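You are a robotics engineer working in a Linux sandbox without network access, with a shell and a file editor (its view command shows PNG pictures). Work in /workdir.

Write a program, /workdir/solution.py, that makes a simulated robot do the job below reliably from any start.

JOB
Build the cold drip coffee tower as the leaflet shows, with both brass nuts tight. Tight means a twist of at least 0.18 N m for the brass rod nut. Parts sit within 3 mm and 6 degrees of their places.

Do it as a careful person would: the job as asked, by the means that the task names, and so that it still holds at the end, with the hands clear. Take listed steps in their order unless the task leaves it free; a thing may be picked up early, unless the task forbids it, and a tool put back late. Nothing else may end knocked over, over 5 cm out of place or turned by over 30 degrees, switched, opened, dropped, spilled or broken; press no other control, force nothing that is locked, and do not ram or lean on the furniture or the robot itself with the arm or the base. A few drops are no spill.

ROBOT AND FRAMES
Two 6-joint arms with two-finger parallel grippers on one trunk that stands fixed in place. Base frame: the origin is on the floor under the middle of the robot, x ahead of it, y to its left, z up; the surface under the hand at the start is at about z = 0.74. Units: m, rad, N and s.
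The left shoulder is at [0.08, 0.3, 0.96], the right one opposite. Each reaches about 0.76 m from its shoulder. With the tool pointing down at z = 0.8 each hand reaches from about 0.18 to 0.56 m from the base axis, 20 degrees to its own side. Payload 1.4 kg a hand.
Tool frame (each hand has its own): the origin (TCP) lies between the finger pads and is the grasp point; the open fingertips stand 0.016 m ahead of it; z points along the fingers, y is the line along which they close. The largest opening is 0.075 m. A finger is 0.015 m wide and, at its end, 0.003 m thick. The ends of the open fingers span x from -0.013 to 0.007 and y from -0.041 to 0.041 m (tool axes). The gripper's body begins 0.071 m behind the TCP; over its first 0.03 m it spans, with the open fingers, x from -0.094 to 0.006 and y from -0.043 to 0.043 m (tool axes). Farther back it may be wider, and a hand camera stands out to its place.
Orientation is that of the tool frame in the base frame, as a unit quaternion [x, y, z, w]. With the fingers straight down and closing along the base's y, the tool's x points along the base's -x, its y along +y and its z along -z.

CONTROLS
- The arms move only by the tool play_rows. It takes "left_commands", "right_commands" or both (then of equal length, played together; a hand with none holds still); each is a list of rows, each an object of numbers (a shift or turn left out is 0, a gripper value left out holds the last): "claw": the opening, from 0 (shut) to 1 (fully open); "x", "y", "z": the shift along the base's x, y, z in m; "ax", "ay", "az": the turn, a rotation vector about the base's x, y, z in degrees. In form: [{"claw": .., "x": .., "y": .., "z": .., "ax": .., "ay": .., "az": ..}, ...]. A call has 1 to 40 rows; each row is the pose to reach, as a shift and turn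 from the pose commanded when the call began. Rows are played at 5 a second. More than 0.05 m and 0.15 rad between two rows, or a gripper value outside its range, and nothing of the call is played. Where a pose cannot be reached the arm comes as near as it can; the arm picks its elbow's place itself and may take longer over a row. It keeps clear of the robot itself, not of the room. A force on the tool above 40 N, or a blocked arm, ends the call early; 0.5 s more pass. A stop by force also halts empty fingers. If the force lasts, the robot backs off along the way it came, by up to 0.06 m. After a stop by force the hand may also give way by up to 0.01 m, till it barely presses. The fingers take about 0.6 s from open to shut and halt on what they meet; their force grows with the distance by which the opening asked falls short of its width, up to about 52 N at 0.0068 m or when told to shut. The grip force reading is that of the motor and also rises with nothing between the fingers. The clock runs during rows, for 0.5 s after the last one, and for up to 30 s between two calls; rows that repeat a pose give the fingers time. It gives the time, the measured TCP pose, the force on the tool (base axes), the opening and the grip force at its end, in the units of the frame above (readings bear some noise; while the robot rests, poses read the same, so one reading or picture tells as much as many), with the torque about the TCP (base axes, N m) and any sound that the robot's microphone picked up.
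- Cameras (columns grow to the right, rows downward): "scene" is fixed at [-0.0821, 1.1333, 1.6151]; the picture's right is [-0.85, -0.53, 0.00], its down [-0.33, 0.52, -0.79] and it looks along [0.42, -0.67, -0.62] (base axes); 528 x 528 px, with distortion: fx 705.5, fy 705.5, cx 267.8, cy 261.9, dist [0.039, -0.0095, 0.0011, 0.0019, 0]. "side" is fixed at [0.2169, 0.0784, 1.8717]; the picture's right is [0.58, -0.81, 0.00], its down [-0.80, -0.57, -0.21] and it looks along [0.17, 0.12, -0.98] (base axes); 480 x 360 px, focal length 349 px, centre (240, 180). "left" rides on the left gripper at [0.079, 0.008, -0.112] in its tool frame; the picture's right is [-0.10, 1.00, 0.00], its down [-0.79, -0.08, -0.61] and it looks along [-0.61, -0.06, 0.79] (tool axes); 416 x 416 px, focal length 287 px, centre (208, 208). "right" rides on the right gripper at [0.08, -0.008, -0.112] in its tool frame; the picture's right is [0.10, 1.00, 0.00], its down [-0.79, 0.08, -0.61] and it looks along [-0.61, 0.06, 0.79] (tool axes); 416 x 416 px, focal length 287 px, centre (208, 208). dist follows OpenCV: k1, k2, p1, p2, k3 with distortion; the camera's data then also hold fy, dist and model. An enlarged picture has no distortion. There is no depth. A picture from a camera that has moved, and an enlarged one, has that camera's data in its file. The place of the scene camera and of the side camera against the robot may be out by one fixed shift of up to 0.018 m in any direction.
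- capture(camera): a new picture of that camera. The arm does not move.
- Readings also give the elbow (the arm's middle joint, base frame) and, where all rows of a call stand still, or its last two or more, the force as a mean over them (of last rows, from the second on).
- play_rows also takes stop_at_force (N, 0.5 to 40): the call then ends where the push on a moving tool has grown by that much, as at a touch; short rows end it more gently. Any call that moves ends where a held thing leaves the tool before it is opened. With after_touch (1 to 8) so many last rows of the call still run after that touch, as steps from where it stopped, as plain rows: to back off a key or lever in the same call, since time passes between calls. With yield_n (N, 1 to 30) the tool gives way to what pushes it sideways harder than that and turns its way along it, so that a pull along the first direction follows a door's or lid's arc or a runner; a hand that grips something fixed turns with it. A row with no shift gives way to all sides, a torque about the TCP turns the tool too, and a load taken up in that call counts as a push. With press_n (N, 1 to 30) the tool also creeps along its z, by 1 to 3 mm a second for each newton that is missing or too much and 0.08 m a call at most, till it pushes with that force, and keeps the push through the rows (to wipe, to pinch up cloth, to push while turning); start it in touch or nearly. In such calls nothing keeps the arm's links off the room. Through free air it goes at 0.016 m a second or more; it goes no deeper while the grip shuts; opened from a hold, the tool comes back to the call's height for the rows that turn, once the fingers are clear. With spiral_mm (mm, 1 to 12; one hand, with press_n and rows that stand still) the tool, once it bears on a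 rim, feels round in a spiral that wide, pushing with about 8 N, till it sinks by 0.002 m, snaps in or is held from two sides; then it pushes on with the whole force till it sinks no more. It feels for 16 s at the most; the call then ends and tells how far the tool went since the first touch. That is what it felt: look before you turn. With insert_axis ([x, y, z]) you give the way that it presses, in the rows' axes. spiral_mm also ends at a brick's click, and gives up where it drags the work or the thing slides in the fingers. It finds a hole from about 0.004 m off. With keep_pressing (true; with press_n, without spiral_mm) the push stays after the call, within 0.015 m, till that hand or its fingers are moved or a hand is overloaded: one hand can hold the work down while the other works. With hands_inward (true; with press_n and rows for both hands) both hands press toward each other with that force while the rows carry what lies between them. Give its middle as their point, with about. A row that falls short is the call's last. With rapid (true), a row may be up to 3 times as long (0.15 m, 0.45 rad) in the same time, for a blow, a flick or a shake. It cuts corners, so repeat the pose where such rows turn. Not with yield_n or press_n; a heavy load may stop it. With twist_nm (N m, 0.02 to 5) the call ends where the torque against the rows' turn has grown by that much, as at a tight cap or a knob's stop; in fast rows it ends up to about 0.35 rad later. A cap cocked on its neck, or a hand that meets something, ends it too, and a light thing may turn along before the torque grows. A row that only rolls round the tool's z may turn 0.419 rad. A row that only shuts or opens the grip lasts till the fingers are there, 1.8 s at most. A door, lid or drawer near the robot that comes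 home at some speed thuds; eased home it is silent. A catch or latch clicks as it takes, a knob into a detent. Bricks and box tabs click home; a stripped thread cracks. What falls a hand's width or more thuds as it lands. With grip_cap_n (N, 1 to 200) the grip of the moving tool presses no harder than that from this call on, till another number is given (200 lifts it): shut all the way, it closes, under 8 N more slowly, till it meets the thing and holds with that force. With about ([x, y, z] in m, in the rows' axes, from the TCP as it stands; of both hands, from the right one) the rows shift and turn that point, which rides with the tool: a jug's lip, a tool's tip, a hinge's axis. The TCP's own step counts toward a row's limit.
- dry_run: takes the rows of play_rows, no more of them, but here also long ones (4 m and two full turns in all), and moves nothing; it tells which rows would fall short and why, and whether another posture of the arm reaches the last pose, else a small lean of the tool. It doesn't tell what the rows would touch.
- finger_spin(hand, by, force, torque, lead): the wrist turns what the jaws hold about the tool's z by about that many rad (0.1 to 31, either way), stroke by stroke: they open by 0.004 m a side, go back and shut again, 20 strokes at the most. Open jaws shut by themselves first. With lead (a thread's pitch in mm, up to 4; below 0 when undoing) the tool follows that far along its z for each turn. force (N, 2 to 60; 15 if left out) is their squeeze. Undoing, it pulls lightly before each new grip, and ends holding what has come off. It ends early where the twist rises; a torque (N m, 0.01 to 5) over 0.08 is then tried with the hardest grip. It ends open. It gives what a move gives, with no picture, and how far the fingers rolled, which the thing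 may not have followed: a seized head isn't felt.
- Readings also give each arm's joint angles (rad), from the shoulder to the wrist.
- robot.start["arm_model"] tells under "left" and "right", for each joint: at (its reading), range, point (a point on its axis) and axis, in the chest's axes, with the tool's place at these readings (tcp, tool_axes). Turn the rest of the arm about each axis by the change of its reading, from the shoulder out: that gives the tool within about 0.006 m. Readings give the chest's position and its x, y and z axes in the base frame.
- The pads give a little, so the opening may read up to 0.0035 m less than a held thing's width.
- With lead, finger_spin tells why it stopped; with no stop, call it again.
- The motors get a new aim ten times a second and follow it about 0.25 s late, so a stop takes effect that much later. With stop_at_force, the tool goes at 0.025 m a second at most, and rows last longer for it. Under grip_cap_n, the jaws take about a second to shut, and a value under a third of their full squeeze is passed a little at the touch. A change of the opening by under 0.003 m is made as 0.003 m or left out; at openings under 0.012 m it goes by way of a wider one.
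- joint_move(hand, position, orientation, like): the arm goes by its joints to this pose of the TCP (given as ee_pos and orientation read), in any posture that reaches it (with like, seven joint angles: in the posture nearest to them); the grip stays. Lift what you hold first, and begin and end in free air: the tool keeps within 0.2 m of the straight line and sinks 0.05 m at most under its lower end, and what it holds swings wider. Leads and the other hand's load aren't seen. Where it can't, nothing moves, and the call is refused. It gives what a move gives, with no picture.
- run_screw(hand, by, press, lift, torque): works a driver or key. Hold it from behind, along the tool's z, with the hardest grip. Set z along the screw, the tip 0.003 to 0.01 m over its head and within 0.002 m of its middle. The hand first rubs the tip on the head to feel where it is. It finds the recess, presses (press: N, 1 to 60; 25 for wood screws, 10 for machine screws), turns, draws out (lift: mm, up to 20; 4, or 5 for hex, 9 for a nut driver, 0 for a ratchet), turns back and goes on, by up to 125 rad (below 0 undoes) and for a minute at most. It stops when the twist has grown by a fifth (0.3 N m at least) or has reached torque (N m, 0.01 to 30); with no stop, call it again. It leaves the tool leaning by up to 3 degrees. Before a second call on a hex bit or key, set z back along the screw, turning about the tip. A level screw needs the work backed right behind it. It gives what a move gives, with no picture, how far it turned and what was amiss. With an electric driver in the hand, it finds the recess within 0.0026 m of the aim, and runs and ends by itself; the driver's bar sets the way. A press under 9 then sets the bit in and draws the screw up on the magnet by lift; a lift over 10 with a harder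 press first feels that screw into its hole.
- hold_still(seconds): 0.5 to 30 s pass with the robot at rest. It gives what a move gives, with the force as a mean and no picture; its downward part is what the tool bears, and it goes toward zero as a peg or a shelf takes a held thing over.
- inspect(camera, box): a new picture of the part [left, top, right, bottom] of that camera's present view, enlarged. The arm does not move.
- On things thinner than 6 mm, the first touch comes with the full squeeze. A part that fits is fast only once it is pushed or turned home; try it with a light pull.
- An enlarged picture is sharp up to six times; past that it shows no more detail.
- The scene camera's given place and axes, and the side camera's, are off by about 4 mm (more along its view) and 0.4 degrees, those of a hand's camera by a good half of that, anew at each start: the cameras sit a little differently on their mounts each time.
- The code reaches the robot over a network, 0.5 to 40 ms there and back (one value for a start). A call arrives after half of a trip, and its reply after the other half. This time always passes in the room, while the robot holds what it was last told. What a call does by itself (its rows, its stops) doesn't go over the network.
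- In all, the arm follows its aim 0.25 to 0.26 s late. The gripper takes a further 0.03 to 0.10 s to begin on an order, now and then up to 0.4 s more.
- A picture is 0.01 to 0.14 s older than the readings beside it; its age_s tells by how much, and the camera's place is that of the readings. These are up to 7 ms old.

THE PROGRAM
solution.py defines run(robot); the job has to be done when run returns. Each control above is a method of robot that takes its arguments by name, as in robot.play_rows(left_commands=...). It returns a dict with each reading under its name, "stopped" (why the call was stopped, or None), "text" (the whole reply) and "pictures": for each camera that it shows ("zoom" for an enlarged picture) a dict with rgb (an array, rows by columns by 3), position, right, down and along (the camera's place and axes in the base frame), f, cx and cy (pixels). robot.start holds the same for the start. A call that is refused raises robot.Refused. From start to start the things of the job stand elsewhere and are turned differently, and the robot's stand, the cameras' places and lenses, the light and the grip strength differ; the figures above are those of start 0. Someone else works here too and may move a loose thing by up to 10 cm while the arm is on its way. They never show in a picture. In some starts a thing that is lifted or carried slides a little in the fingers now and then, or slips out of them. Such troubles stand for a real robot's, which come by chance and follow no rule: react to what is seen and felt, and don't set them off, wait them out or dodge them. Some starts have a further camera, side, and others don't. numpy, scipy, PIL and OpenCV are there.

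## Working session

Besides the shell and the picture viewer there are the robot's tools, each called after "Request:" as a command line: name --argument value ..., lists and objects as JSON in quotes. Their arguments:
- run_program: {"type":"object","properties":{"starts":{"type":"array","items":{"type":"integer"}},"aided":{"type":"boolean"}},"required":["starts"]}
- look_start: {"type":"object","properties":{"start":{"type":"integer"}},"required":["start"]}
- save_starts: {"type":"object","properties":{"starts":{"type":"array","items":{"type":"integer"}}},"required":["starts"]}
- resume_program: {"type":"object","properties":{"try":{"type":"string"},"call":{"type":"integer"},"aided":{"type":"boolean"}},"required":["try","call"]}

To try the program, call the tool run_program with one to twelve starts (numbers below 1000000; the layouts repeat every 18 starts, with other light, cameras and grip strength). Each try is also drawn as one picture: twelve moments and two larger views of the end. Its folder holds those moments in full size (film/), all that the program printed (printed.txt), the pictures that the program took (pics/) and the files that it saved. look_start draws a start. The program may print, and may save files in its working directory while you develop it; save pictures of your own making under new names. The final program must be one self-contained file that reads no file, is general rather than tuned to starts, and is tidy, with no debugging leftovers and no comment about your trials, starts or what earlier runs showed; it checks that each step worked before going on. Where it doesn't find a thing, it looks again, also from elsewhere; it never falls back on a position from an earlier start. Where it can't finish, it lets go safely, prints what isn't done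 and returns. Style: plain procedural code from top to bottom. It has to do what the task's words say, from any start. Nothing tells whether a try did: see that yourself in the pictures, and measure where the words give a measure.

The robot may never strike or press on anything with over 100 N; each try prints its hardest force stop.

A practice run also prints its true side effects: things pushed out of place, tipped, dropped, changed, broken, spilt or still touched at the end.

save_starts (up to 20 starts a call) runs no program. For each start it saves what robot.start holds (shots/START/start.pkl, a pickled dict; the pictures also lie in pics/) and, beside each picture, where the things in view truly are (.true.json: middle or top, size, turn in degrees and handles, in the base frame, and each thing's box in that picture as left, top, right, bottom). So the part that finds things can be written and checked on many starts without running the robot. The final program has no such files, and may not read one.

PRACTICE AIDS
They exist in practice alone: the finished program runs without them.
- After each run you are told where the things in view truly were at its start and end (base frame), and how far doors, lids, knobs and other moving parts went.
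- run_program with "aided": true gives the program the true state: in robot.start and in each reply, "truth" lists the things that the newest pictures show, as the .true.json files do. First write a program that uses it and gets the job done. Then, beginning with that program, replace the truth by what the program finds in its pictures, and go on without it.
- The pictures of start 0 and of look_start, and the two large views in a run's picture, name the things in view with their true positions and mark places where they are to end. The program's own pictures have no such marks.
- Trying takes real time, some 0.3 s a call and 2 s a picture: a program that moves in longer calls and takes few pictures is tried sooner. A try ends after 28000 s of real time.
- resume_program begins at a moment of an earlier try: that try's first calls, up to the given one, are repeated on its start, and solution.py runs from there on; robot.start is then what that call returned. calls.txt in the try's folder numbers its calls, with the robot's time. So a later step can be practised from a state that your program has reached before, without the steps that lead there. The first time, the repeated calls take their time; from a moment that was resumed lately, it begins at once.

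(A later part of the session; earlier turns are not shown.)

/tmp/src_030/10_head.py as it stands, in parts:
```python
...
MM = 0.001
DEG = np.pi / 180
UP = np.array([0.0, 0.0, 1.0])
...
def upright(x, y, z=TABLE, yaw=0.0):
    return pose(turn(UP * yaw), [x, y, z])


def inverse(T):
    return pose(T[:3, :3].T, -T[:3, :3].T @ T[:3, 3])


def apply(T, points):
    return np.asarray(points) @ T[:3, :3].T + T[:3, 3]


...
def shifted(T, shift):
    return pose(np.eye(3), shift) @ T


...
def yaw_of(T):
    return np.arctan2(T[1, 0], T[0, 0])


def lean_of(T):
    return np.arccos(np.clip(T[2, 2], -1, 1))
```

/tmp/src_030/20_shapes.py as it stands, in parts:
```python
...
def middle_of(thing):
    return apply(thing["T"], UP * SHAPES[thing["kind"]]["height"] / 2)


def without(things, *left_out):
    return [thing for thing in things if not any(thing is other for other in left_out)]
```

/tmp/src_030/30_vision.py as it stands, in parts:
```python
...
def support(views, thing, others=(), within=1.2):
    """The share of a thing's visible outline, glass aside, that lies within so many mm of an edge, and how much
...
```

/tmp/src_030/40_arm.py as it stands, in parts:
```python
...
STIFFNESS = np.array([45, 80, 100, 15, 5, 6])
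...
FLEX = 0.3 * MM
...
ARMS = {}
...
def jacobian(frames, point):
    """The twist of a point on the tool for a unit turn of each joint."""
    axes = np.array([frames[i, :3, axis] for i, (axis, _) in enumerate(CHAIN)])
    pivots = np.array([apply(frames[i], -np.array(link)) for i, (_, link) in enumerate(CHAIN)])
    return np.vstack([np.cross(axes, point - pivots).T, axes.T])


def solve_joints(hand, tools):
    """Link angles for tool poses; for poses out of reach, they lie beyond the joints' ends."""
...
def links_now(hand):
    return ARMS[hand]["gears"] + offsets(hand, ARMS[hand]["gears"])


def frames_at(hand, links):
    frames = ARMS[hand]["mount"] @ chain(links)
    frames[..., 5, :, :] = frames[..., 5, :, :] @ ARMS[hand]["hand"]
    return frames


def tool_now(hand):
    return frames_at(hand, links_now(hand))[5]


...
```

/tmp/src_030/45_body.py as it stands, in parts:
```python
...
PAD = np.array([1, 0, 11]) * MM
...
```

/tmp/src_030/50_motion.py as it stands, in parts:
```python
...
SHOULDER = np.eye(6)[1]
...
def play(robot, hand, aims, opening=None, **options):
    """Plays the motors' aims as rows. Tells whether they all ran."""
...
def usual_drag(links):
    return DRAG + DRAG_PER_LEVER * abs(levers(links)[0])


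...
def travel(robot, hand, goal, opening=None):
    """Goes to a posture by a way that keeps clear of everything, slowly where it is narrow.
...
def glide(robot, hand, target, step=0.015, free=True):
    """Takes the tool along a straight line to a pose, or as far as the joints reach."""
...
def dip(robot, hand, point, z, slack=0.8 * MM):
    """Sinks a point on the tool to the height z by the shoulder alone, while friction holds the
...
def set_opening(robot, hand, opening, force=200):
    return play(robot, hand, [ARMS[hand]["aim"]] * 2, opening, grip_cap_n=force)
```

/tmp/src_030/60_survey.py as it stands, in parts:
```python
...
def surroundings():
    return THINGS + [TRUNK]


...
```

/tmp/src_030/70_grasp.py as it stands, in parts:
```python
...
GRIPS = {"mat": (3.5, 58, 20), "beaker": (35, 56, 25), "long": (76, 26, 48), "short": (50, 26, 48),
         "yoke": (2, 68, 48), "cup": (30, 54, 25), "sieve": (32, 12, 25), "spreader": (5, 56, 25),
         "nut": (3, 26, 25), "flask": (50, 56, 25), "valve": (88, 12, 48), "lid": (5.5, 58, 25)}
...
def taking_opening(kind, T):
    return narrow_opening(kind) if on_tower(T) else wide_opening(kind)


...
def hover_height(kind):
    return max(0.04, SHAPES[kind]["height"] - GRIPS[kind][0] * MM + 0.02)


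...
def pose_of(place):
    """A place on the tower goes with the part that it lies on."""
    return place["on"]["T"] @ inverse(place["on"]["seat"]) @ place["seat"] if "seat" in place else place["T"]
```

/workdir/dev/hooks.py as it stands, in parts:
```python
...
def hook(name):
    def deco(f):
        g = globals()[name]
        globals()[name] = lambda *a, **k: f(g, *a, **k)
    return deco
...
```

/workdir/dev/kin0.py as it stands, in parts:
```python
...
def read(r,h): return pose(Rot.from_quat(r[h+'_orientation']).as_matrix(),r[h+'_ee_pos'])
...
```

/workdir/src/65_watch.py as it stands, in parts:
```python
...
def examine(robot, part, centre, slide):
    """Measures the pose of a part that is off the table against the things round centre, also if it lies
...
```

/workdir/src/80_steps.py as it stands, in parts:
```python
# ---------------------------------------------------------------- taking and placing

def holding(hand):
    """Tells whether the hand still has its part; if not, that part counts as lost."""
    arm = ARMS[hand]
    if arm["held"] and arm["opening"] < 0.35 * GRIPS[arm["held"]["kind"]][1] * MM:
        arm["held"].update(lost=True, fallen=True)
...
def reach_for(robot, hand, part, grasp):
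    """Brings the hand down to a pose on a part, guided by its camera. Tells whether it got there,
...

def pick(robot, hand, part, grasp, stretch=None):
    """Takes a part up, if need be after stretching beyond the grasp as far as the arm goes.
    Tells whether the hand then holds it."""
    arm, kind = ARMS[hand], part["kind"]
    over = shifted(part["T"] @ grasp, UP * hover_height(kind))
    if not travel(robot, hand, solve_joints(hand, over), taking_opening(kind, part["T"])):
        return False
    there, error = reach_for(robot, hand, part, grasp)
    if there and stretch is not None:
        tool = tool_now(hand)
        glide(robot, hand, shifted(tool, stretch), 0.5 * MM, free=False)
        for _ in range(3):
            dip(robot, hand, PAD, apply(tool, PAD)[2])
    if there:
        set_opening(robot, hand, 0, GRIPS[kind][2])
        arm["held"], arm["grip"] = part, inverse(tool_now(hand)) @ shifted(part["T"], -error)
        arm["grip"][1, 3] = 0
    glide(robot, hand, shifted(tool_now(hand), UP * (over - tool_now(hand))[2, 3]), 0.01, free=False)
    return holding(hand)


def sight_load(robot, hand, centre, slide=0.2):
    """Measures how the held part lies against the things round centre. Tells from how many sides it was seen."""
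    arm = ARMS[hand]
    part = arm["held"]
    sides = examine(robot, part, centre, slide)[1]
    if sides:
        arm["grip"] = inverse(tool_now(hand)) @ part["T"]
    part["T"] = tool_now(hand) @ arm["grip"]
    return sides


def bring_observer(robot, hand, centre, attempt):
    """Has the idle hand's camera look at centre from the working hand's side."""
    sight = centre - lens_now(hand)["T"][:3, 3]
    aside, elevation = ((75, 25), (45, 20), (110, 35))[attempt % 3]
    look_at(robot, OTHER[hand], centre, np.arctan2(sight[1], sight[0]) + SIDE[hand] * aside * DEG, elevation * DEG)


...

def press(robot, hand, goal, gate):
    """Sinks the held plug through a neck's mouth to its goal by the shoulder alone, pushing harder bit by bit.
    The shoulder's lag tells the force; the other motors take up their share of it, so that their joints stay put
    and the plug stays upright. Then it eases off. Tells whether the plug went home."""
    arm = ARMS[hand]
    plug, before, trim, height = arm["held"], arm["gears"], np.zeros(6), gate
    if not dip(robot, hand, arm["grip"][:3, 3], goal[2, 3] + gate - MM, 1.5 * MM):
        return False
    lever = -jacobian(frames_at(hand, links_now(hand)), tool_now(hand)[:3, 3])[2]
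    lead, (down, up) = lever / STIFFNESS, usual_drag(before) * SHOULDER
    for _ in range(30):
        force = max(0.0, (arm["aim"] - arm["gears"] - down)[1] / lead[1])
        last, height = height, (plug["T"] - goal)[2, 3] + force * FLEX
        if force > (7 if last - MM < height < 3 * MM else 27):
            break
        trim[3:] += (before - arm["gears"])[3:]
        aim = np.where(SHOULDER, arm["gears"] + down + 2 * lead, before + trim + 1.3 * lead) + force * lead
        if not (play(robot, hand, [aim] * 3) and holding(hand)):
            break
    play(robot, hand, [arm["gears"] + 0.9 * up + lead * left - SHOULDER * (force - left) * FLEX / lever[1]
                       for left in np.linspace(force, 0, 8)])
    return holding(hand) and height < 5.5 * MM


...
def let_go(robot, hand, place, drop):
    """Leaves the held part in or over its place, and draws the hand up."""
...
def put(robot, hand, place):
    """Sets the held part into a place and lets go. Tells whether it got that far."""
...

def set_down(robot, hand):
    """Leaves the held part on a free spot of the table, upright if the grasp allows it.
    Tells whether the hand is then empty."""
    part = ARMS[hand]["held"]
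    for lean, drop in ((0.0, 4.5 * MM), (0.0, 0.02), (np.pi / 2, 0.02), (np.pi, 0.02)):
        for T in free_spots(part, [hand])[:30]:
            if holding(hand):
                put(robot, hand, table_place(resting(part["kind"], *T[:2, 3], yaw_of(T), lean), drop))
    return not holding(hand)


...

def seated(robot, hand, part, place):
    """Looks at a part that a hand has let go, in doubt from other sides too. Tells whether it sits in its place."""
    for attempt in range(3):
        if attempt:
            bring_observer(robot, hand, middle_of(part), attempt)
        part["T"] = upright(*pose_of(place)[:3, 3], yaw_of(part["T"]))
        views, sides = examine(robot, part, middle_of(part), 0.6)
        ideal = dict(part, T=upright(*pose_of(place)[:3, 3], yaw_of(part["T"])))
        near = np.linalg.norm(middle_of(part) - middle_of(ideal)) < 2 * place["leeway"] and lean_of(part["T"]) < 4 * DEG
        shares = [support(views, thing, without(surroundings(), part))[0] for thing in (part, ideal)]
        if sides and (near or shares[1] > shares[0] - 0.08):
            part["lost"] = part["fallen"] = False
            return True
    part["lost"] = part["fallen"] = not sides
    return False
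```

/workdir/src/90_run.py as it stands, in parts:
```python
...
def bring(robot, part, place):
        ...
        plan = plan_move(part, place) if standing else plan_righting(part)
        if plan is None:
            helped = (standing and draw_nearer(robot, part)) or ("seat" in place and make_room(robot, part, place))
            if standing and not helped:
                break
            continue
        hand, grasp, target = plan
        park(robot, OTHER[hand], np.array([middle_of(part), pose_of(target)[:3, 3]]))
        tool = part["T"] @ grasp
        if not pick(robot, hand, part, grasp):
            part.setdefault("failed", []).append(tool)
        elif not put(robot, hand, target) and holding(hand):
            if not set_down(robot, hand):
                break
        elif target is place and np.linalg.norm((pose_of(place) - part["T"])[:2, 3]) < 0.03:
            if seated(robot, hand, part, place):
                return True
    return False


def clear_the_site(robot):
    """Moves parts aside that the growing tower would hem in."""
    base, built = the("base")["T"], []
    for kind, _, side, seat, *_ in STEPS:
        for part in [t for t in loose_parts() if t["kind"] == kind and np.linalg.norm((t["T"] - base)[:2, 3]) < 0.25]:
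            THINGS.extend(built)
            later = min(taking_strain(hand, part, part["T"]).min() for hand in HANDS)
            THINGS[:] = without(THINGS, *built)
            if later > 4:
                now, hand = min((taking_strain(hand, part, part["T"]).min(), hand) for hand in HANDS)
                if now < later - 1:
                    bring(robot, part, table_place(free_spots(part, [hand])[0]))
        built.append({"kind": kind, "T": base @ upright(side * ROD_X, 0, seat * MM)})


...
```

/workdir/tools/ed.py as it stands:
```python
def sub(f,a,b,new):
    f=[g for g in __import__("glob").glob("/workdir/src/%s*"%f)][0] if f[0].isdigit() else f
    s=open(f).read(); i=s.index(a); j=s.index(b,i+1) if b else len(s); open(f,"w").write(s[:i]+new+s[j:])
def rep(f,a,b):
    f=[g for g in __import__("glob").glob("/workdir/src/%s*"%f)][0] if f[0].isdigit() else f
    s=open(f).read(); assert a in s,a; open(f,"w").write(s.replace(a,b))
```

```bash
cd /workdir && cat src/65_*; grep -n -A6 '"valve"\|"flask":' src/20_shapes*; ls runs/032_start135/o14[12]* runs/032_start135/v14[12]*
```

```text
# ---------------------------------------------------------------- keeping track of the parts

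def can_see(camera, thing):
    lens = lens_now(camera)
    view = hide_arms(dict(lens, camera=camera, clear=np.ones(lens["size"][::-1], np.uint8)))
    points = outline(view, thing, surroundings())[0]
    return len(points) > 0 and sample(view["clear"], project(view, points)[None]).sum() > 15


def watch(robot, thing, centre, radius):
    """Views of a ball round centre, from every camera that has some of the thing in sight."""
    return [take_view(robot, camera, centre, radius) for camera in (*HANDS, *FIXED_CAMERAS) if can_see(camera, thing)]


def tower():
    return [thing for thing in THINGS if "seat" in thing]


def loosen_tower(shift):
    """Lets the base slide on the table by about so many mm, with what sits on it."""
    base, loose = the("base")["T"], []
    for thing in tower():
        thing["T"] = base @ thing["seat"]
        basis = np.eye(6)[:, [0, 1, 5]]
        basis[:3, 2] = np.cross(UP, thing["T"][:3, 3] - base[:3, 3])
        slack = np.array([0.5, 0.5, 0]) * (thing["kind"] != "base")
        shared = "tower", np.zeros(3), basis * [MM, MM, 0.6 * DEG] * shift
        loose.append(loosen(thing, slack, slack * is_vessel(thing), shared))
    return loose


def loosen_views(views):
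    return [loosen(view, *((1.5, 0.2) if view["camera"] in HANDS else (0.3, 0))) for view in views]


def refit(views, thing, freedom, slide=0.2):
    """Fits a thing anew, and the tower, which may have slid by some mm, while the other things
    steady the views. Tells from how many sides the thing is then plainly seen: 0, 1 or 2."""
    fit(views, landmarks(), loosen_views(views) + loosen_tower(slide) + [freedom], (6, 4, 2.5, 1.5, 1.5), surroundings())
    sights = []
    for view in views:
        share, visible = support([view], thing, surroundings())
        if share > least_support(thing) + 0.05 and visible * min(1, pixels_per_mm(view, thing)) > 0.13:
            sights.append(unit(middle_of(thing) - view["T"][:3, 3]))
    if any(np.linalg.norm(np.cross(a, b)) > 0.4 for a in sights for b in sights):
        return 2
    return int(support(views, thing, surroundings())[0] > least_support(thing))


def best_fit(views, thing, starts, freedom, others):
    """Fits a thing from each of some poses, and leaves it where the views bear it out best."""
    ends = []
    for start in starts:
        thing["T"] = start
        fit(views, [thing], [freedom(thing, 8)], (8, 5, 3, 2), others)
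        ends.append((support(views, thing, others, 2)[0], thing["T"]))
    thing["T"] = max(ends, key=lambda end: end[0])[1]


def tower_in_place(views, least):
    shares, visible = np.transpose([support(views, thing, surroundings()) for thing in tower()
                                    if thing["kind"] in ("base", "long", "short", "yoke")])
    return (shares - least) @ visible > -0.03


def find_tower(robot):
    """Follows the tower to where it has slid."""
    base = the("base")
    before = base["T"]
    views = watch(robot, base, middle_of(base), 0.22)
    starts = candidates(views, "base", before[:3, 3], 0.1, [])
    starts += [before @ upright(0, 0, 0, yaw * DEG) for yaw in (0, -6, 6)]
    best_fit(views, base, starts, on_table, without(surroundings(), *tower()))
    base["T"] = upright(*base["T"][:3, 3], yaw_of(before) + wrap(yaw_of(base["T"]) - yaw_of(before), np.pi))
    fit(views, tower(), loosen_tower(3), (6, 4, 2), surroundings())


def examine(robot, part, centre, slide):
    """Measures the pose of a part that is off the table against the things round centre, also if it lies
    well off where it was thought to be. Returns the views, and from how many sides it was seen."""
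    views, expected = watch(robot, part, centre, 0.11), part["T"]
    sides = refit(views, part, in_the_air(part), slide)
    if not tower_in_place(views, 0.65):
        part["T"] = expected
        find_tower(robot)
        views = [dict(view, T=lens_now(view["camera"])["T"]) for view in views]
        sides = refit(views, part, in_the_air(part), 1.5)
        if not tower_in_place(views, 0.5):
            return views, 0
    if sides < 2 or support(views, part, surroundings())[0] < least_support(part) + 0.15:
        twists = np.vstack([np.eye(6), -np.eye(6)]) * np.repeat([9 * MM, 14 * DEG], 3)
        pivot = upright(0, 0, SHAPES[part["kind"]]["height"] * 0.75)
        starts = [part["T"]] + [twisted(expected @ pivot, twist) @ inverse(pivot) for twist in twists]
        trial = dict(part)
        best_fit(views, trial, starts, in_the_air, without(surroundings(), part))
        shares = [support(views, thing, without(surroundings(), part))[0] for thing in (part, trial)]
        if shares[1] > max(shares[0] + 0.12, least_support(part) + 0.1):
            part["T"] = trial["T"]
            sides = refit(views, part, in_the_air(part))
    return views, sides


def arm_error(views, hand, point):
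    """By how much the hand truly stands off its reckoned place, near a point."""
    for view in views:
        if view["camera"] == hand:
            return apply(view["T"] @ inverse(lens_now(hand)["T"]), point) - point
    return np.zeros(3)


def find_again(views, part, reach, leans=(0,), level=TABLE):
    """Seeks a part round its last place."""
    THINGS[:] = without(THINGS, part)
    views = [dict(view) for view in views]
    fit(views, landmarks(), loosen_views(views), (6, 4, 2), surroundings())
    found = hunt(views, part["kind"], np.r_[part["T"][:2, 3], level], reach, leans)
    part.update(found or {})
    THINGS.append(part)
    return found is not None


def notice_moves(views, centre):
    """Follows loose parts near centre that someone has moved. Tells whether there were any."""
    moved = False
    for part in [t for t in loose_parts() if np.linalg.norm(t["T"][:3, 3] - centre) < 0.25]:
        before, (share, visible) = part["T"], support(views, part, surroundings(), 3)
        if visible > 0.5 and share < least_support(part) and find_again(views, part, 0.12) \
                and np.linalg.norm(twist_between(before, part["T"]) * [1, 1, 0, 0, 0, 0.06]) > 0.015:
            moved = True
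        else:
            part["T"] = before
    return moved


def search_for(robot, part):
    """Looks for a lost part, upright or toppled: with all cameras, then from other places, and last on top of other things."""
    centre, leans = np.r_[part["T"][:2, 3], TABLE], (0, *TOPPLED.get(part["kind"], ()))
    hands = sorted(HANDS, key=lambda h: -SIDE[h] * centre[1])
    park(robot, hands[1], centre[None])
    look_at(robot, hands[0], centre, bearing(hands[0], centre), 0.9)
    close = [take_view(robot, camera, centre, 0.2) for camera in (hands[0], *FIXED_CAMERAS)]
    if find_again(close, part, 0.15, leans):
        return True
    for hand in HANDS:
        park(robot, hand)
    views = [take_mosaic(robot, camera) for camera in FIXED_CAMERAS]
    for hand in hands:
        if find_again(views, part, 2 * TABLE_REACH, leans):
            return True
        targets = [centre, centre] + [np.array([x, y * SIDE[hand], TABLE]) for x in (0.35, 0.65) for y in (0.15, 0.5)]
        for target, aside in zip(targets, (-0.9, 0.9, 0, 0, 0, 0)):
            if look_at(robot, hand, target, bearing(hand, target) + aside, 1.0):
                views.append(take_view(robot, hand))
        park(robot, hand)
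    return find_again(views, part, 2 * TABLE_REACH, leans) or find_again(close + views, part, 0.3, leans, TABLE + 0.018)


def mottle(view, nut):
    """How unevenly bright the upper end of a standing nut is: its cap is plain, unlike the end with the hole."""
    face = middle_of(nut) + UP * SHAPES["nut"]["height"] / 2 + grid(6 * MM, 0.5 * MM)
    dark, bright = np.percentile(sample(view["rgb"], project(view, face)[None]).sum(2), (5, 95))
    return (bright - dark) / (bright + 1)


def way_up(views, part):
    """The pose that suits the views best: on either end, or else the one that the part was found in."""
    poses = [resting(part["kind"], *middle_of(part)[:2], 0, lean) for lean in (0, np.pi)]
    if min(np.abs((T - part["T"])[:3, 2:]).max() for T in poses) > 0.004:
        poses.append(part["T"])
    shares, mottles = np.zeros(len(poses)), []
    for view in views:
        for i, T in enumerate(poses):
            trial = dict(part, T=T)
            fit([view], [trial], [on_table(trial, 8)], (6, 4, 2.5, 1.5), without(THINGS, part))
            shares[i] += support([view], trial, without(THINGS, part), 0.7)[0]
            if part["kind"] == "nut" and i == 0:
                mottles.append(mottle(view, trial))
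    return poses[int(min(mottles) > 0.5) if mottles and shares.argmax() < 2 else shares.argmax()]


def check_way_up(robot, part):
    """Tells from close, low views which way up a squat part lies after a fall, and notes its pose."""
    centre, views = middle_of(part), []
    hand = "left" if centre[1] > 0 else "right"
    for aside in (-0.6, 0.6):
        if look_at(robot, hand, centre, bearing(hand, centre) + aside, 0.4):
            views.append(take_view(robot, hand, centre, 0.06))
    part["T"] = way_up(views, part)


def recover(robot, part):
    """Finds a part anew if it is lost. Tells whether its pose is then known."""
    if part["T"][2, 3] < TABLE + 0.012 and lean_of(part["T"]) < 0.3:
        part["T"] = upright(*middle_of(part)[:2], TABLE, yaw_of(part["T"]))
    if part.pop("lost", False) and not search_for(robot, part):
        return False
    if part.get("fallen") and part["kind"] in ("nut", "lid", "spreader"):
        check_way_up(robot, part)
        part["fallen"] = shows_yaw(part)
    return True


119:    "flask": vessel(28, 86, 69.4, BLUE, 20),
120:    "valve": shape(16, 104, tube(0, 16, 0, 11, BLUE), tube(0, 3, 11, 82, STEEL), tube(0, 6, 82, 104, BLUE, 2.5)),
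121-    "lid": shape(29, 15, tube(8.7, 29, 5.5, 15, WOOD, 1.8), tube(8.7, 24, 0, 5.5, WOOD)),
122-    "trunk": shape(460, 700, block((-90, -440, 70), (155, 440, 155), DARK), tube(0, 35, 155, 700, DARK, 0, -50)),
123-    "fingertips": shape(50, 16, fingertip(1), fingertip(-1)),
124-}
125-# On the table, the spreader's wall mirrors its green, and what lies under the rim is lost in the shade.
126-SHADED_SPREADER = shape(28, 14, tube(0, 28, 5, 14, WHITE), tube(0, 23, 0, 5, GREY))
--
130:TOPPLED = {"beaker": (90, 180), "cup": (90, 65, 180), "flask": (90, 180), "nut": (90,), "long": (90,), "short": (90,),
131:           "sieve": (105,), "valve": (96,)}
132-TRUNK = {"kind": "trunk", "T": upright(0, 0)}
133-THINGS = []
134-
135-
136-def resting(kind, x, y, yaw, lean):
137-    """The pose of a thing that rests on the table, with its middle over x, y."""
runs/032_start135/o1419_valve.jpg
runs/032_start135/o1423_valve.jpg
runs/032_start135/o1427_valve.jpg
runs/032_start135/v1419_valve.pkl
runs/032_start135/v1423_valve.pkl
runs/032_start135/v1427_valve.pkl
```

View /workdir/runs/032_start133/film.png

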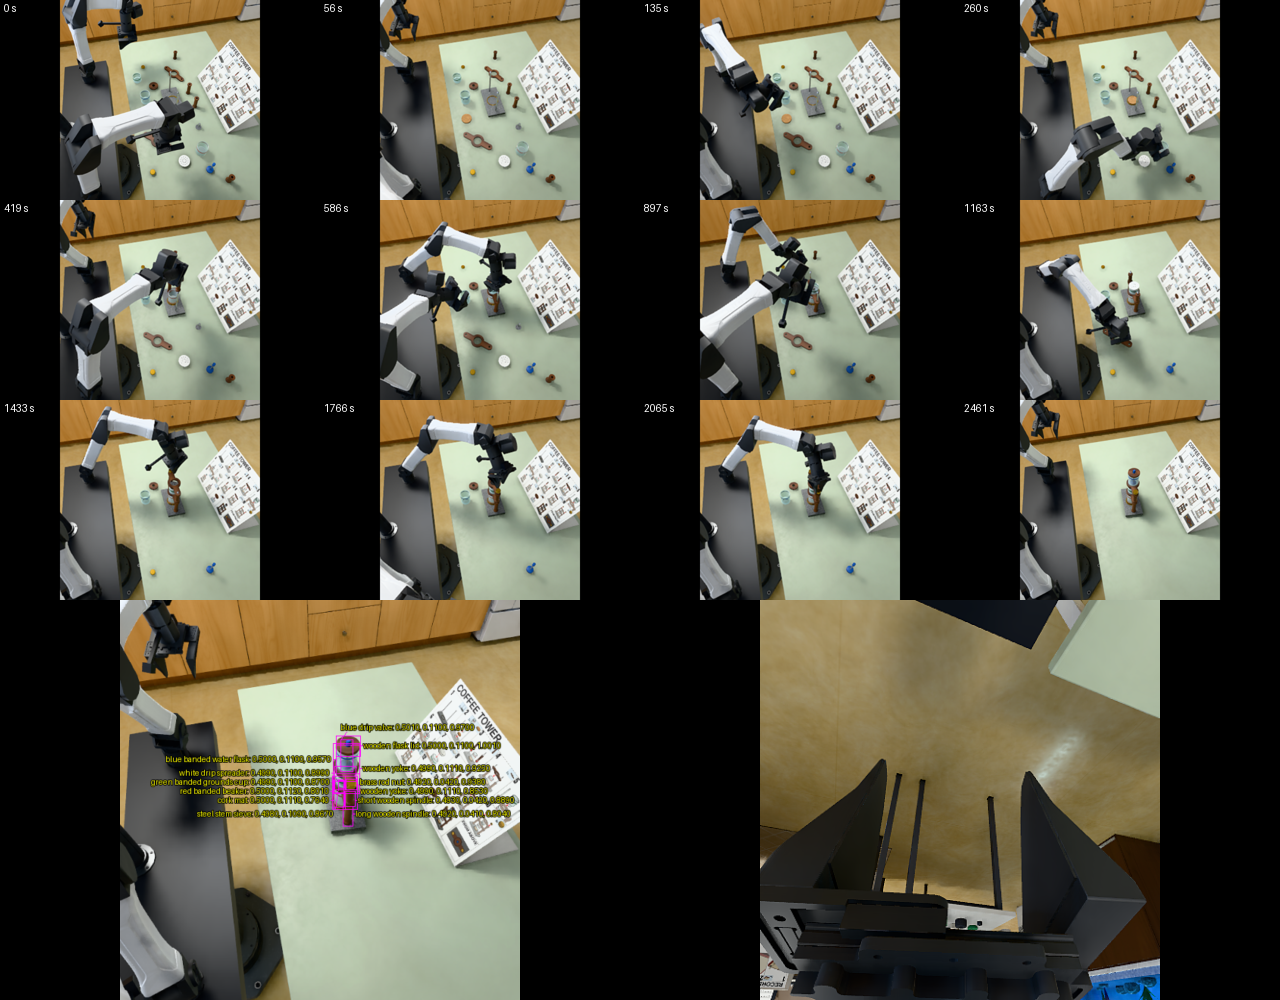

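```bash
cd /workdir && for s in 133 132; do awk '/STEP 11/,/STEP 13/' runs/032_start$s/log.txt | grep -E "STEP|stroke|seated|tighten|find_tower" | cut -c1-150 | awk '{a[NR]=$0} END{for(i=1;i<=NR;i++){ p=0; for(j=i;j<=i+7&&j<=NR;j++) if(a[j]~/tighten/) p=1; if(p) print a[i]}}'; done
```

```text
 973  1592  stroke 120 0.0 [-6] 0.06 0.0246
 981  1608  stroke 120 0.0 [0] 0.14 0.0244
 996  1635  stroke 120 0.02 [1, 2, -2, -2, 5, -2, -2] 0.11 0.0241
1010  1659  stroke 120 0.0 [-2, -2, 0, 1, -5, -5, -9] 0.04 0.0241
1023  1682  stroke 91 0.26 [-1, 4, 1, 13, 25, 29, 29] 0.44 0.0244
1033  1696  stroke 10 0.29 [32] 0.47 0.0246
1038  1699 seated True
1038  1699 tighten True
1239  2111  stroke 96 0.0 [-2, -5, -5, -4, -12, -11] 0.04 0.0246
1252  2135  stroke 96 0.0 [-4, -5, -2, -2, -11, -7] 0.14 0.0248
1259  2148  stroke 23 0.21 [24, 21] 0.35 0.0246
1275  2169  stroke 96 0.11 [0, 5, 11, 13, 12, 9, 13, 14, 6] 0.24 0.0242
1285  2184  stroke 23 0.22 [25, 14] 0.26 0.0248
1295  2195  stroke 10 0.36 [39] 0.61 0.0245
1300  2198 seated True
1300  2198 tighten True
 785  1377  stroke 120 0.02 [8, 7, 8, 6, 11, 5, 8] 0.14 0.0241
 797  1399  stroke 100 0.28 [12, 7, 7, 11, 22, 37] 0.42 0.0245
 806  1412  stroke 18 0.17 [25, 17] 0.18 0.0245
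 818  1428  stroke 57 0.18 [20, 17, 22, 26, 21] 0.25 0.0241
 833  1449  stroke 61 0.26 [21, 26, 25, 26, 28, 30, 35] 0.43 0.0245
 842  1461  stroke 16 0.2 [29, 23] 0.29 0.0245
 847  1464 seated True
 847  1464 tighten False
 847  1464 strokes ('left', 'tilt 18', 120)
 856  1480  stroke 22 0.22 [31, 22] 0.29 0.0245
 865  1492  stroke 21 0.31 [19, 40] 0.5 0.0241
 876  1506  stroke 25 0.43 [23, 28, 52] 0.67 0.0245
 882  1510 seated True
 882  1510 tighten True
1052  1890  stroke 96 0.01 [7, 6, 3, 7, 4, 6] 0.11 0.0241
1065  1912  stroke 96 0.0 [1, 2, 3, 1, 2, 1] 0.04 0.0248
1078  1935  stroke 96 0.02 [8, 3, 6, 3, 4, 3] 0.04 0.0248
1086  1949  stroke 31 0.29 [21, 29, 35] 0.42 0.0248
1099  1966  stroke 42 0.24 [14, 23, 27, 30, 30, 26] 0.36 0.0245
1108  1977  stroke 10 0.37 [43] 0.56 0.0241
1113  1980 seated True
1113  1980 tighten True
```

```bash
cd /workdir && cat > /tmp/e.py <<'E'
exec(open('tools/ed.py').read())
sub('80','def pick(','def sight_load','''def take_hold(robot, hand, part, grasp, stretch=None):
    """Closes the hand on a part, if need be after stretching beyond the grasp as far as the arm goes.
    Tells whether the hand then holds it; if not, the hand is drawn up again."""
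    arm, kind = ARMS[hand], part["kind"]
    over = shifted(part["T"] @ grasp, UP * hover_height(kind))
    if not travel(robot, hand, solve_joints(hand, over), taking_opening(kind, part["T"])):
        return False
    there, error = reach_for(robot, hand, part, grasp)
    if there and stretch is not None:
        tool = tool_now(hand)
        glide(robot, hand, shifted(tool, stretch), 0.5 * MM, free=False)
        for _ in range(3):
            dip(robot, hand, PAD, apply(tool, PAD)[2])
    if there:
        set_opening(robot, hand, 0, GRIPS[kind][2])
        arm["held"], arm["grip"] = part, inverse(tool_now(hand)) @ shifted(part["T"], -error)
        arm["grip"][1, 3] = 0
    if not holding(hand):
        draw_up(robot, hand, (over - tool_now(hand))[2, 3])
    return holding(hand)


def draw_up(robot, hand, height):
    glide(robot, hand, shifted(tool_now(hand), UP * height), 0.01, free=False)


def pick(robot, hand, part, grasp, stretch=None):
    """Takes a part up. Tells whether the hand then holds it."""
    if take_hold(robot, hand, part, grasp, stretch):
        draw_up(robot, hand, hover_height(part["kind"]))
    return holding(hand)


''')
sub('80','def press(','    play(robot, hand, [arm["gears"] + 0.9 * up','''def press(robot, hand, goal, gate, enough=7):
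    """Sinks the held plug through a neck's mouth to its goal by the shoulder alone, pushing harder bit by bit, till some
    newtons more sink it no deeper. The shoulder's lag tells the force; the other motors take up their share of it, so
    that their joints stay put and the plug stays upright. Then it eases off. Tells whether the plug went home."""
    arm = ARMS[hand]
    plug, before, trim, mark = arm["held"], arm["gears"], np.zeros(6), gate
    if not dip(robot, hand, arm["grip"][:3, 3], goal[2, 3] + gate - MM, 1.5 * MM):
        return False
    lever = -jacobian(frames_at(hand, links_now(hand)), tool_now(hand)[:3, 3])[2]
    lead, (down, up) = lever / STIFFNESS, usual_drag(before) * SHOULDER
    for _ in range(30):
        force = max(0.0, (arm["aim"] - arm["gears"] - down)[1] / lead[1])
        height = (plug["T"] - goal)[2, 3] + force * FLEX
        if height < mark - MM:
            mark, enough = height, max(enough, force + 4.5)
        if force > MOST_PRESS or (force > enough and height < 3 * MM):
            break
        trim[3:] += (before - arm["gears"])[3:]
        aim = np.where(SHOULDER, arm["gears"] + down + 2 * lead, before + trim + 1.3 * lead) + force * lead
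        if not (play(robot, hand, [aim] * 3) and holding(hand)):
            break
''')
rep('80','''taking and placing

def holding''','''taking and placing

MOST_PRESS = 28


def holding''')
rep('80','def set_down(','''def stuck(part, place):
    """Whether a plug is so deep in its neck that a pull would lift the vessel with it."""
    return part["kind"] == "valve" and "seat" in place and np.linalg.norm((part["T"] - pose_of(place))[:3, 3]) < 10 * MM


def press_again(robot, hand, part, grasp, place):
    """Gives a stuck plug the hardest push. Tells whether the hand got hold of it."""
    if not take_hold(robot, hand, part, grasp):
        return False
    press(robot, hand, pose_of(place), place["gate"], MOST_PRESS)
    if holding(hand):
        let_go(robot, hand, place, 0.0)
    return True


def set_down(''')
sub('80','def seated(',None,'''def seated(robot, hand, part, place):
    """Looks at a part that a hand has let go, in doubt from other sides too. Tells whether it sits in its place.
    The first verdict is stricter than the job asks; after each new try at the part, it is less so."""
    grace = part.get("grace", 0.0)
    for attempt in range(3):
        if attempt:
            bring_observer(robot, hand, middle_of(part), attempt)
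        part["T"] = upright(*pose_of(place)[:3, 3], yaw_of(part["T"]))
        views, sides = examine(robot, part, middle_of(part), 0.6)
        ideal = dict(part, T=upright(*pose_of(place)[:3, 3], yaw_of(part["T"])))
        near = np.linalg.norm(middle_of(part) - middle_of(ideal)) < (2 + grace) * place["leeway"]
        shares = [support(views, thing, without(surroundings(), part))[0] for thing in (part, ideal)]
        if sides and ((near and lean_of(part["T"]) < (4 + grace) * DEG) or shares[1] > shares[0] - 0.08):
            part["lost"] = part["fallen"] = False
            return True
    part["lost"] = part["fallen"] = not sides
    part["grace"] = min(grace + 0.6, 1.5)
    return False


''')
rep('90','''        tool = part["T"] @ grasp
        if not pick(robot, hand, part, grasp):
            part.setdefault("failed", []).append(tool)
        elif not put(robot, hand, target) and holding(hand):
            if not set_down(robot, hand):
                break
        elif target is place and np.linalg.norm((pose_of(place) - part["T"])[:2, 3]) < 0.03:
''','''        tool, in_neck = part["T"] @ grasp, stuck(part, place)
        if not (press_again(robot, hand, part, grasp, place) if in_neck else pick(robot, hand, part, grasp)):
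            part.setdefault("failed", []).append(tool)
        elif holding(hand) and not put(robot, hand, target) and holding(hand):
            if not set_down(robot, hand):
                break
        elif (in_neck or target is place) and np.linalg.norm((pose_of(place) - part["T"])[:2, 3]) < 0.03:
''')
E
python3 /tmp/e.py; sed -n 78,112p dev/hooks.py | cut -c1-260; cat tools/build.sh; ls runs/032_start135/state1*
```

```text
@hook('press')
def _(g, robot, hand, seat, gate):
    n = DEV['calls']; T = tool_now(hand); real = play; q = ARMS[hand]['gears']
    def spy(*a, **k):
        r = real(*a, **k); log('  push', twist_between(T, tool_now(hand))[:3] / MM, 'dq', ((ARMS[hand]['gears'] - q) * 1e3).round().astype(int), 'lag', ((ARMS[hand]['aim'] - ARMS[hand]['gears']) * 1e3).round().astype(int), DEV['last'][hand + '_force']); return
    globals()['play'] = spy; r = g(robot, hand, seat, gate); globals()['play'] = real
    log('PRESS', r, DEV['calls'] - n, twist_between(T, tool_now(hand)) / [MM, MM, MM, DEG, DEG, DEG]); return r
@hook('seated')
def _(g, robot, hand, part, *a):
    r = g(robot, hand, part, *a); c = middle_of(part)
    for t in sorted(DEV['truth'], key=lambda t: np.linalg.norm(t['centre'] - c))[:1]: log(' TRUTH', t['name'], t['centre'], t['foot_top_z'], t['tilt'], t['yaw'])
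    return r
@hook('set_opening')
def _(g, robot, hand, *a):
    r = g(robot, hand, *a); log(' opening', a, ARMS[hand]['opening'], DEV['last'][hand + '_grasp_force']); return r
@hook('plan_move')
def _(g, part, place):
    t = time.time(); r = g(part, place)
    log('plan', part['kind'], part['T'][:3, 3] / MM, r and (r[0], 'tilt %.0f' % (180 - lean_of(part['T'] @ r[1]) / DEG), 'seat' in r[2]), '%.1fs' % (time.time() - t)); return r
@hook('plan_righting')
def _(g, part):
    t = time.time(); r = g(part)
    log('plan', part['kind'], part['T'][:3, 3] / MM, r and (r[0], 'tilt %.0f' % (180 - lean_of(part['T'] @ r[1]) / DEG), False), 'RIGHT', part['T'][:3, 2], r and round(lean_of(r[2]['T']) / DEG), '%.1fs' % (time.time() - t)); return r
@hook('find_again')
def _(g, views, part, *a):
    dump('find', views, part); r = g(views, part, *a); log(' found', r, middle_of(part) / MM, part['T'][:3, 2], '%.2f' % support(views, part, surroundings())[0]); return r
@hook('take_view')
def _(g, *a):
    DEV['recent'] = DEV.get('recent', [])[-1:] + [g(*a)]; return DEV['recent'][-1]
@hook('check_way_up')
def _(g, robot, part):
    g(robot, part); dump('wayup', DEV['recent'], part); log('WAYUP', part['T'][2, 2]); c = middle_of(part)
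    for t in sorted(DEV['truth'], key=lambda t: np.linalg.norm(t['centre'] - c))[:1]: log(' TRUTH', t['name'], t['centre'], t['foot_top_z'], t['tilt'], t['yaw'])
@hook('off_centre')
def _(g, robot, part):
#!/bin/bash
# build.sh final | build.sh dev [stop step] [state.pkl] [extra hook file]
cd /workdir; cat src/*.py > solution.py
if [ "$1" != final ]; then
  cat dev/hooks.py >> solution.py
  echo "STOP = ${2:-99}" >> solution.py
  python3 -c "import sys,base64;f='$3';print('import base64\nRESUME =', 'base64.b64decode(%r)'%base64.b64encode(open(f,'rb').read()) if f not in ('','-') else None)" >> solution.py
  [ -n "$4" ] && cat $4 >> solution.py
fi
python3 -c "import solution" && wc -l solution.py
runs/032_start135/state10.pkl
runs/032_start135/state11.pkl
runs/032_start135/state12.pkl
runs/032_start135/state13.pkl
runs/032_start135/state14.pkl
```

```bash
cd /workdir && cat > /tmp/e.py <<'E'
exec(open('tools/ed.py').read())
sub('90','        tool, in_neck =','def clear_the_site','''        tool = part["T"] @ grasp
        if stuck(part, place):
            taken, target = press_again(robot, hand, part, grasp, place), place
        else:
            taken = pick(robot, hand, part, grasp)
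            if taken and not put(robot, hand, target) and holding(hand) and not set_down(robot, hand):
                break
        if not taken:
            part.setdefault("failed", []).append(tool)
        elif target is place and np.linalg.norm((pose_of(place) - part["T"])[:2, 3]) < 0.03:
            if seated(robot, hand, part, place):
                return True
    return False


''')
rep('80','return holding(hand) and height < 5.5 * MM','return holding(hand) and height < 8 * MM')
rep('80','Tells whether the plug went home."""','Tells whether the plug went in."""')
rep('dev/hooks.py','def _(g, robot, hand, seat, gate):','def _(g, robot, hand, seat, *gate):')
rep('dev/hooks.py','r = g(robot, hand, seat, gate)','r = g(robot, hand, seat, *gate)')
E
python3 /tmp/e.py; cat > dev/x_weak.py <<'E'
@hook('press')
def _(g, robot, hand, goal, gate, *a):
    global MOST_PRESS
    MOST_PRESS = 28 if a else 17
    r = g(robot, hand, goal, gate, *a); MOST_PRESS = 28; return r
E
tools/build.sh dev 99 runs/032_start135/state14.pkl dev/x_weak.py
```

```text
2596 solution.py
```

Request:
resume_program --try "032_start135" --call 1358 --aided true

```text
start 135: the program ran to its end; ended at 2590 s after 193 calls; force stops 0; side effects: none; picture: runs/033_start135/film.png
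truly, at the start (base frame, m): cork mat middle [0.268, 0.229, 0.744], turned 127.0 degrees; red banded beaker middle [0.558, -0.328, 0.772], turned 78.0 degrees; long wooden spindle middle [0.417, 0.332, 0.784], turned -72.0 degrees; short wooden spindle middle [0.531, 0.403, 0.771], turned 48.0 degrees; wooden yoke middle [0.411, 0.199, 0.745], turned -75.0 degrees; long wooden spindle middle [0.522, -0.175, 0.784], turned 39.0 degrees; short wooden spindle middle [0.344, -0.481, 0.771], turned 82.0 degrees; wooden yoke middle [0.399, -0.317, 0.745], turned 109.0 degrees; green banded grounds cup middle [0.271, 0.077, 0.768], turned -116.0 degrees; blue banded water flask middle [0.578, 0.334, 0.783], turned -2.0 degrees; steel stem sieve middle [0.525, -0.492, 0.761], turned 129.0 degrees; white drip spreader middle [0.271, -0.233, 0.747], turned -39.0 degrees; blue drip valve middle [0.578, -0.011, 0.792], turned 156.0 degrees; wooden flask lid middle [0.779, 0.215, 0.747], turned 58.0 degrees; brass rod nut middle [0.37, -0.191, 0.748], turned 167.0 degrees; brass rod nut middle [0.583, -0.203, 0.748], turned -158.0 degrees
truly, at the end (base frame, m): cork mat middle [0.455, -0.042, 0.764], turned 67.0 degrees; red banded beaker middle [0.456, -0.042, 0.801], turned 83.0 degrees; long wooden spindle middle [0.454, 0.029, 0.804], turned -96.0 degrees; short wooden spindle middle [0.455, 0.029, 0.889], turned -14.0 degrees; wooden yoke middle [0.455, -0.041, 0.853], turned -90.0 degrees; long wooden spindle middle [0.456, -0.111, 0.804], turned 55.0 degrees; short wooden spindle middle [0.456, -0.111, 0.889], turned 136.0 degrees; wooden yoke middle [0.455, -0.041, 0.925], turned 90.0 degrees; green banded grounds cup middle [0.455, -0.042, 0.87], turned -127.0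 degrees; blue banded water flask middle [0.454, -0.042, 0.957], turned -35.0 degrees; steel stem sieve middle [0.456, -0.042, 0.867], turned -171.0 degrees; white drip spreader middle [0.456, -0.042, 0.899], turned 13.0 degrees; blue drip valve middle [0.454, -0.041, 0.97], turned 148.0 degrees; wooden flask lid middle [0.779, 0.215, 0.747], turned 58.0 degrees; brass rod nut middle [0.455, 0.029, 0.938], turned 39.0 degrees; brass rod nut middle [0.456, -0.111, 0.938], turned -127.0 degrees
in_tiles(tiles, robot.start["pictures"][camera], 3), camera)
                                       ~~~~~~~~~~~~~~~~~~~~~~~^^^^^^^^
KeyError: 'scene'

step 14 1551  2590 end real 2796 cpu 52 mem 176
```

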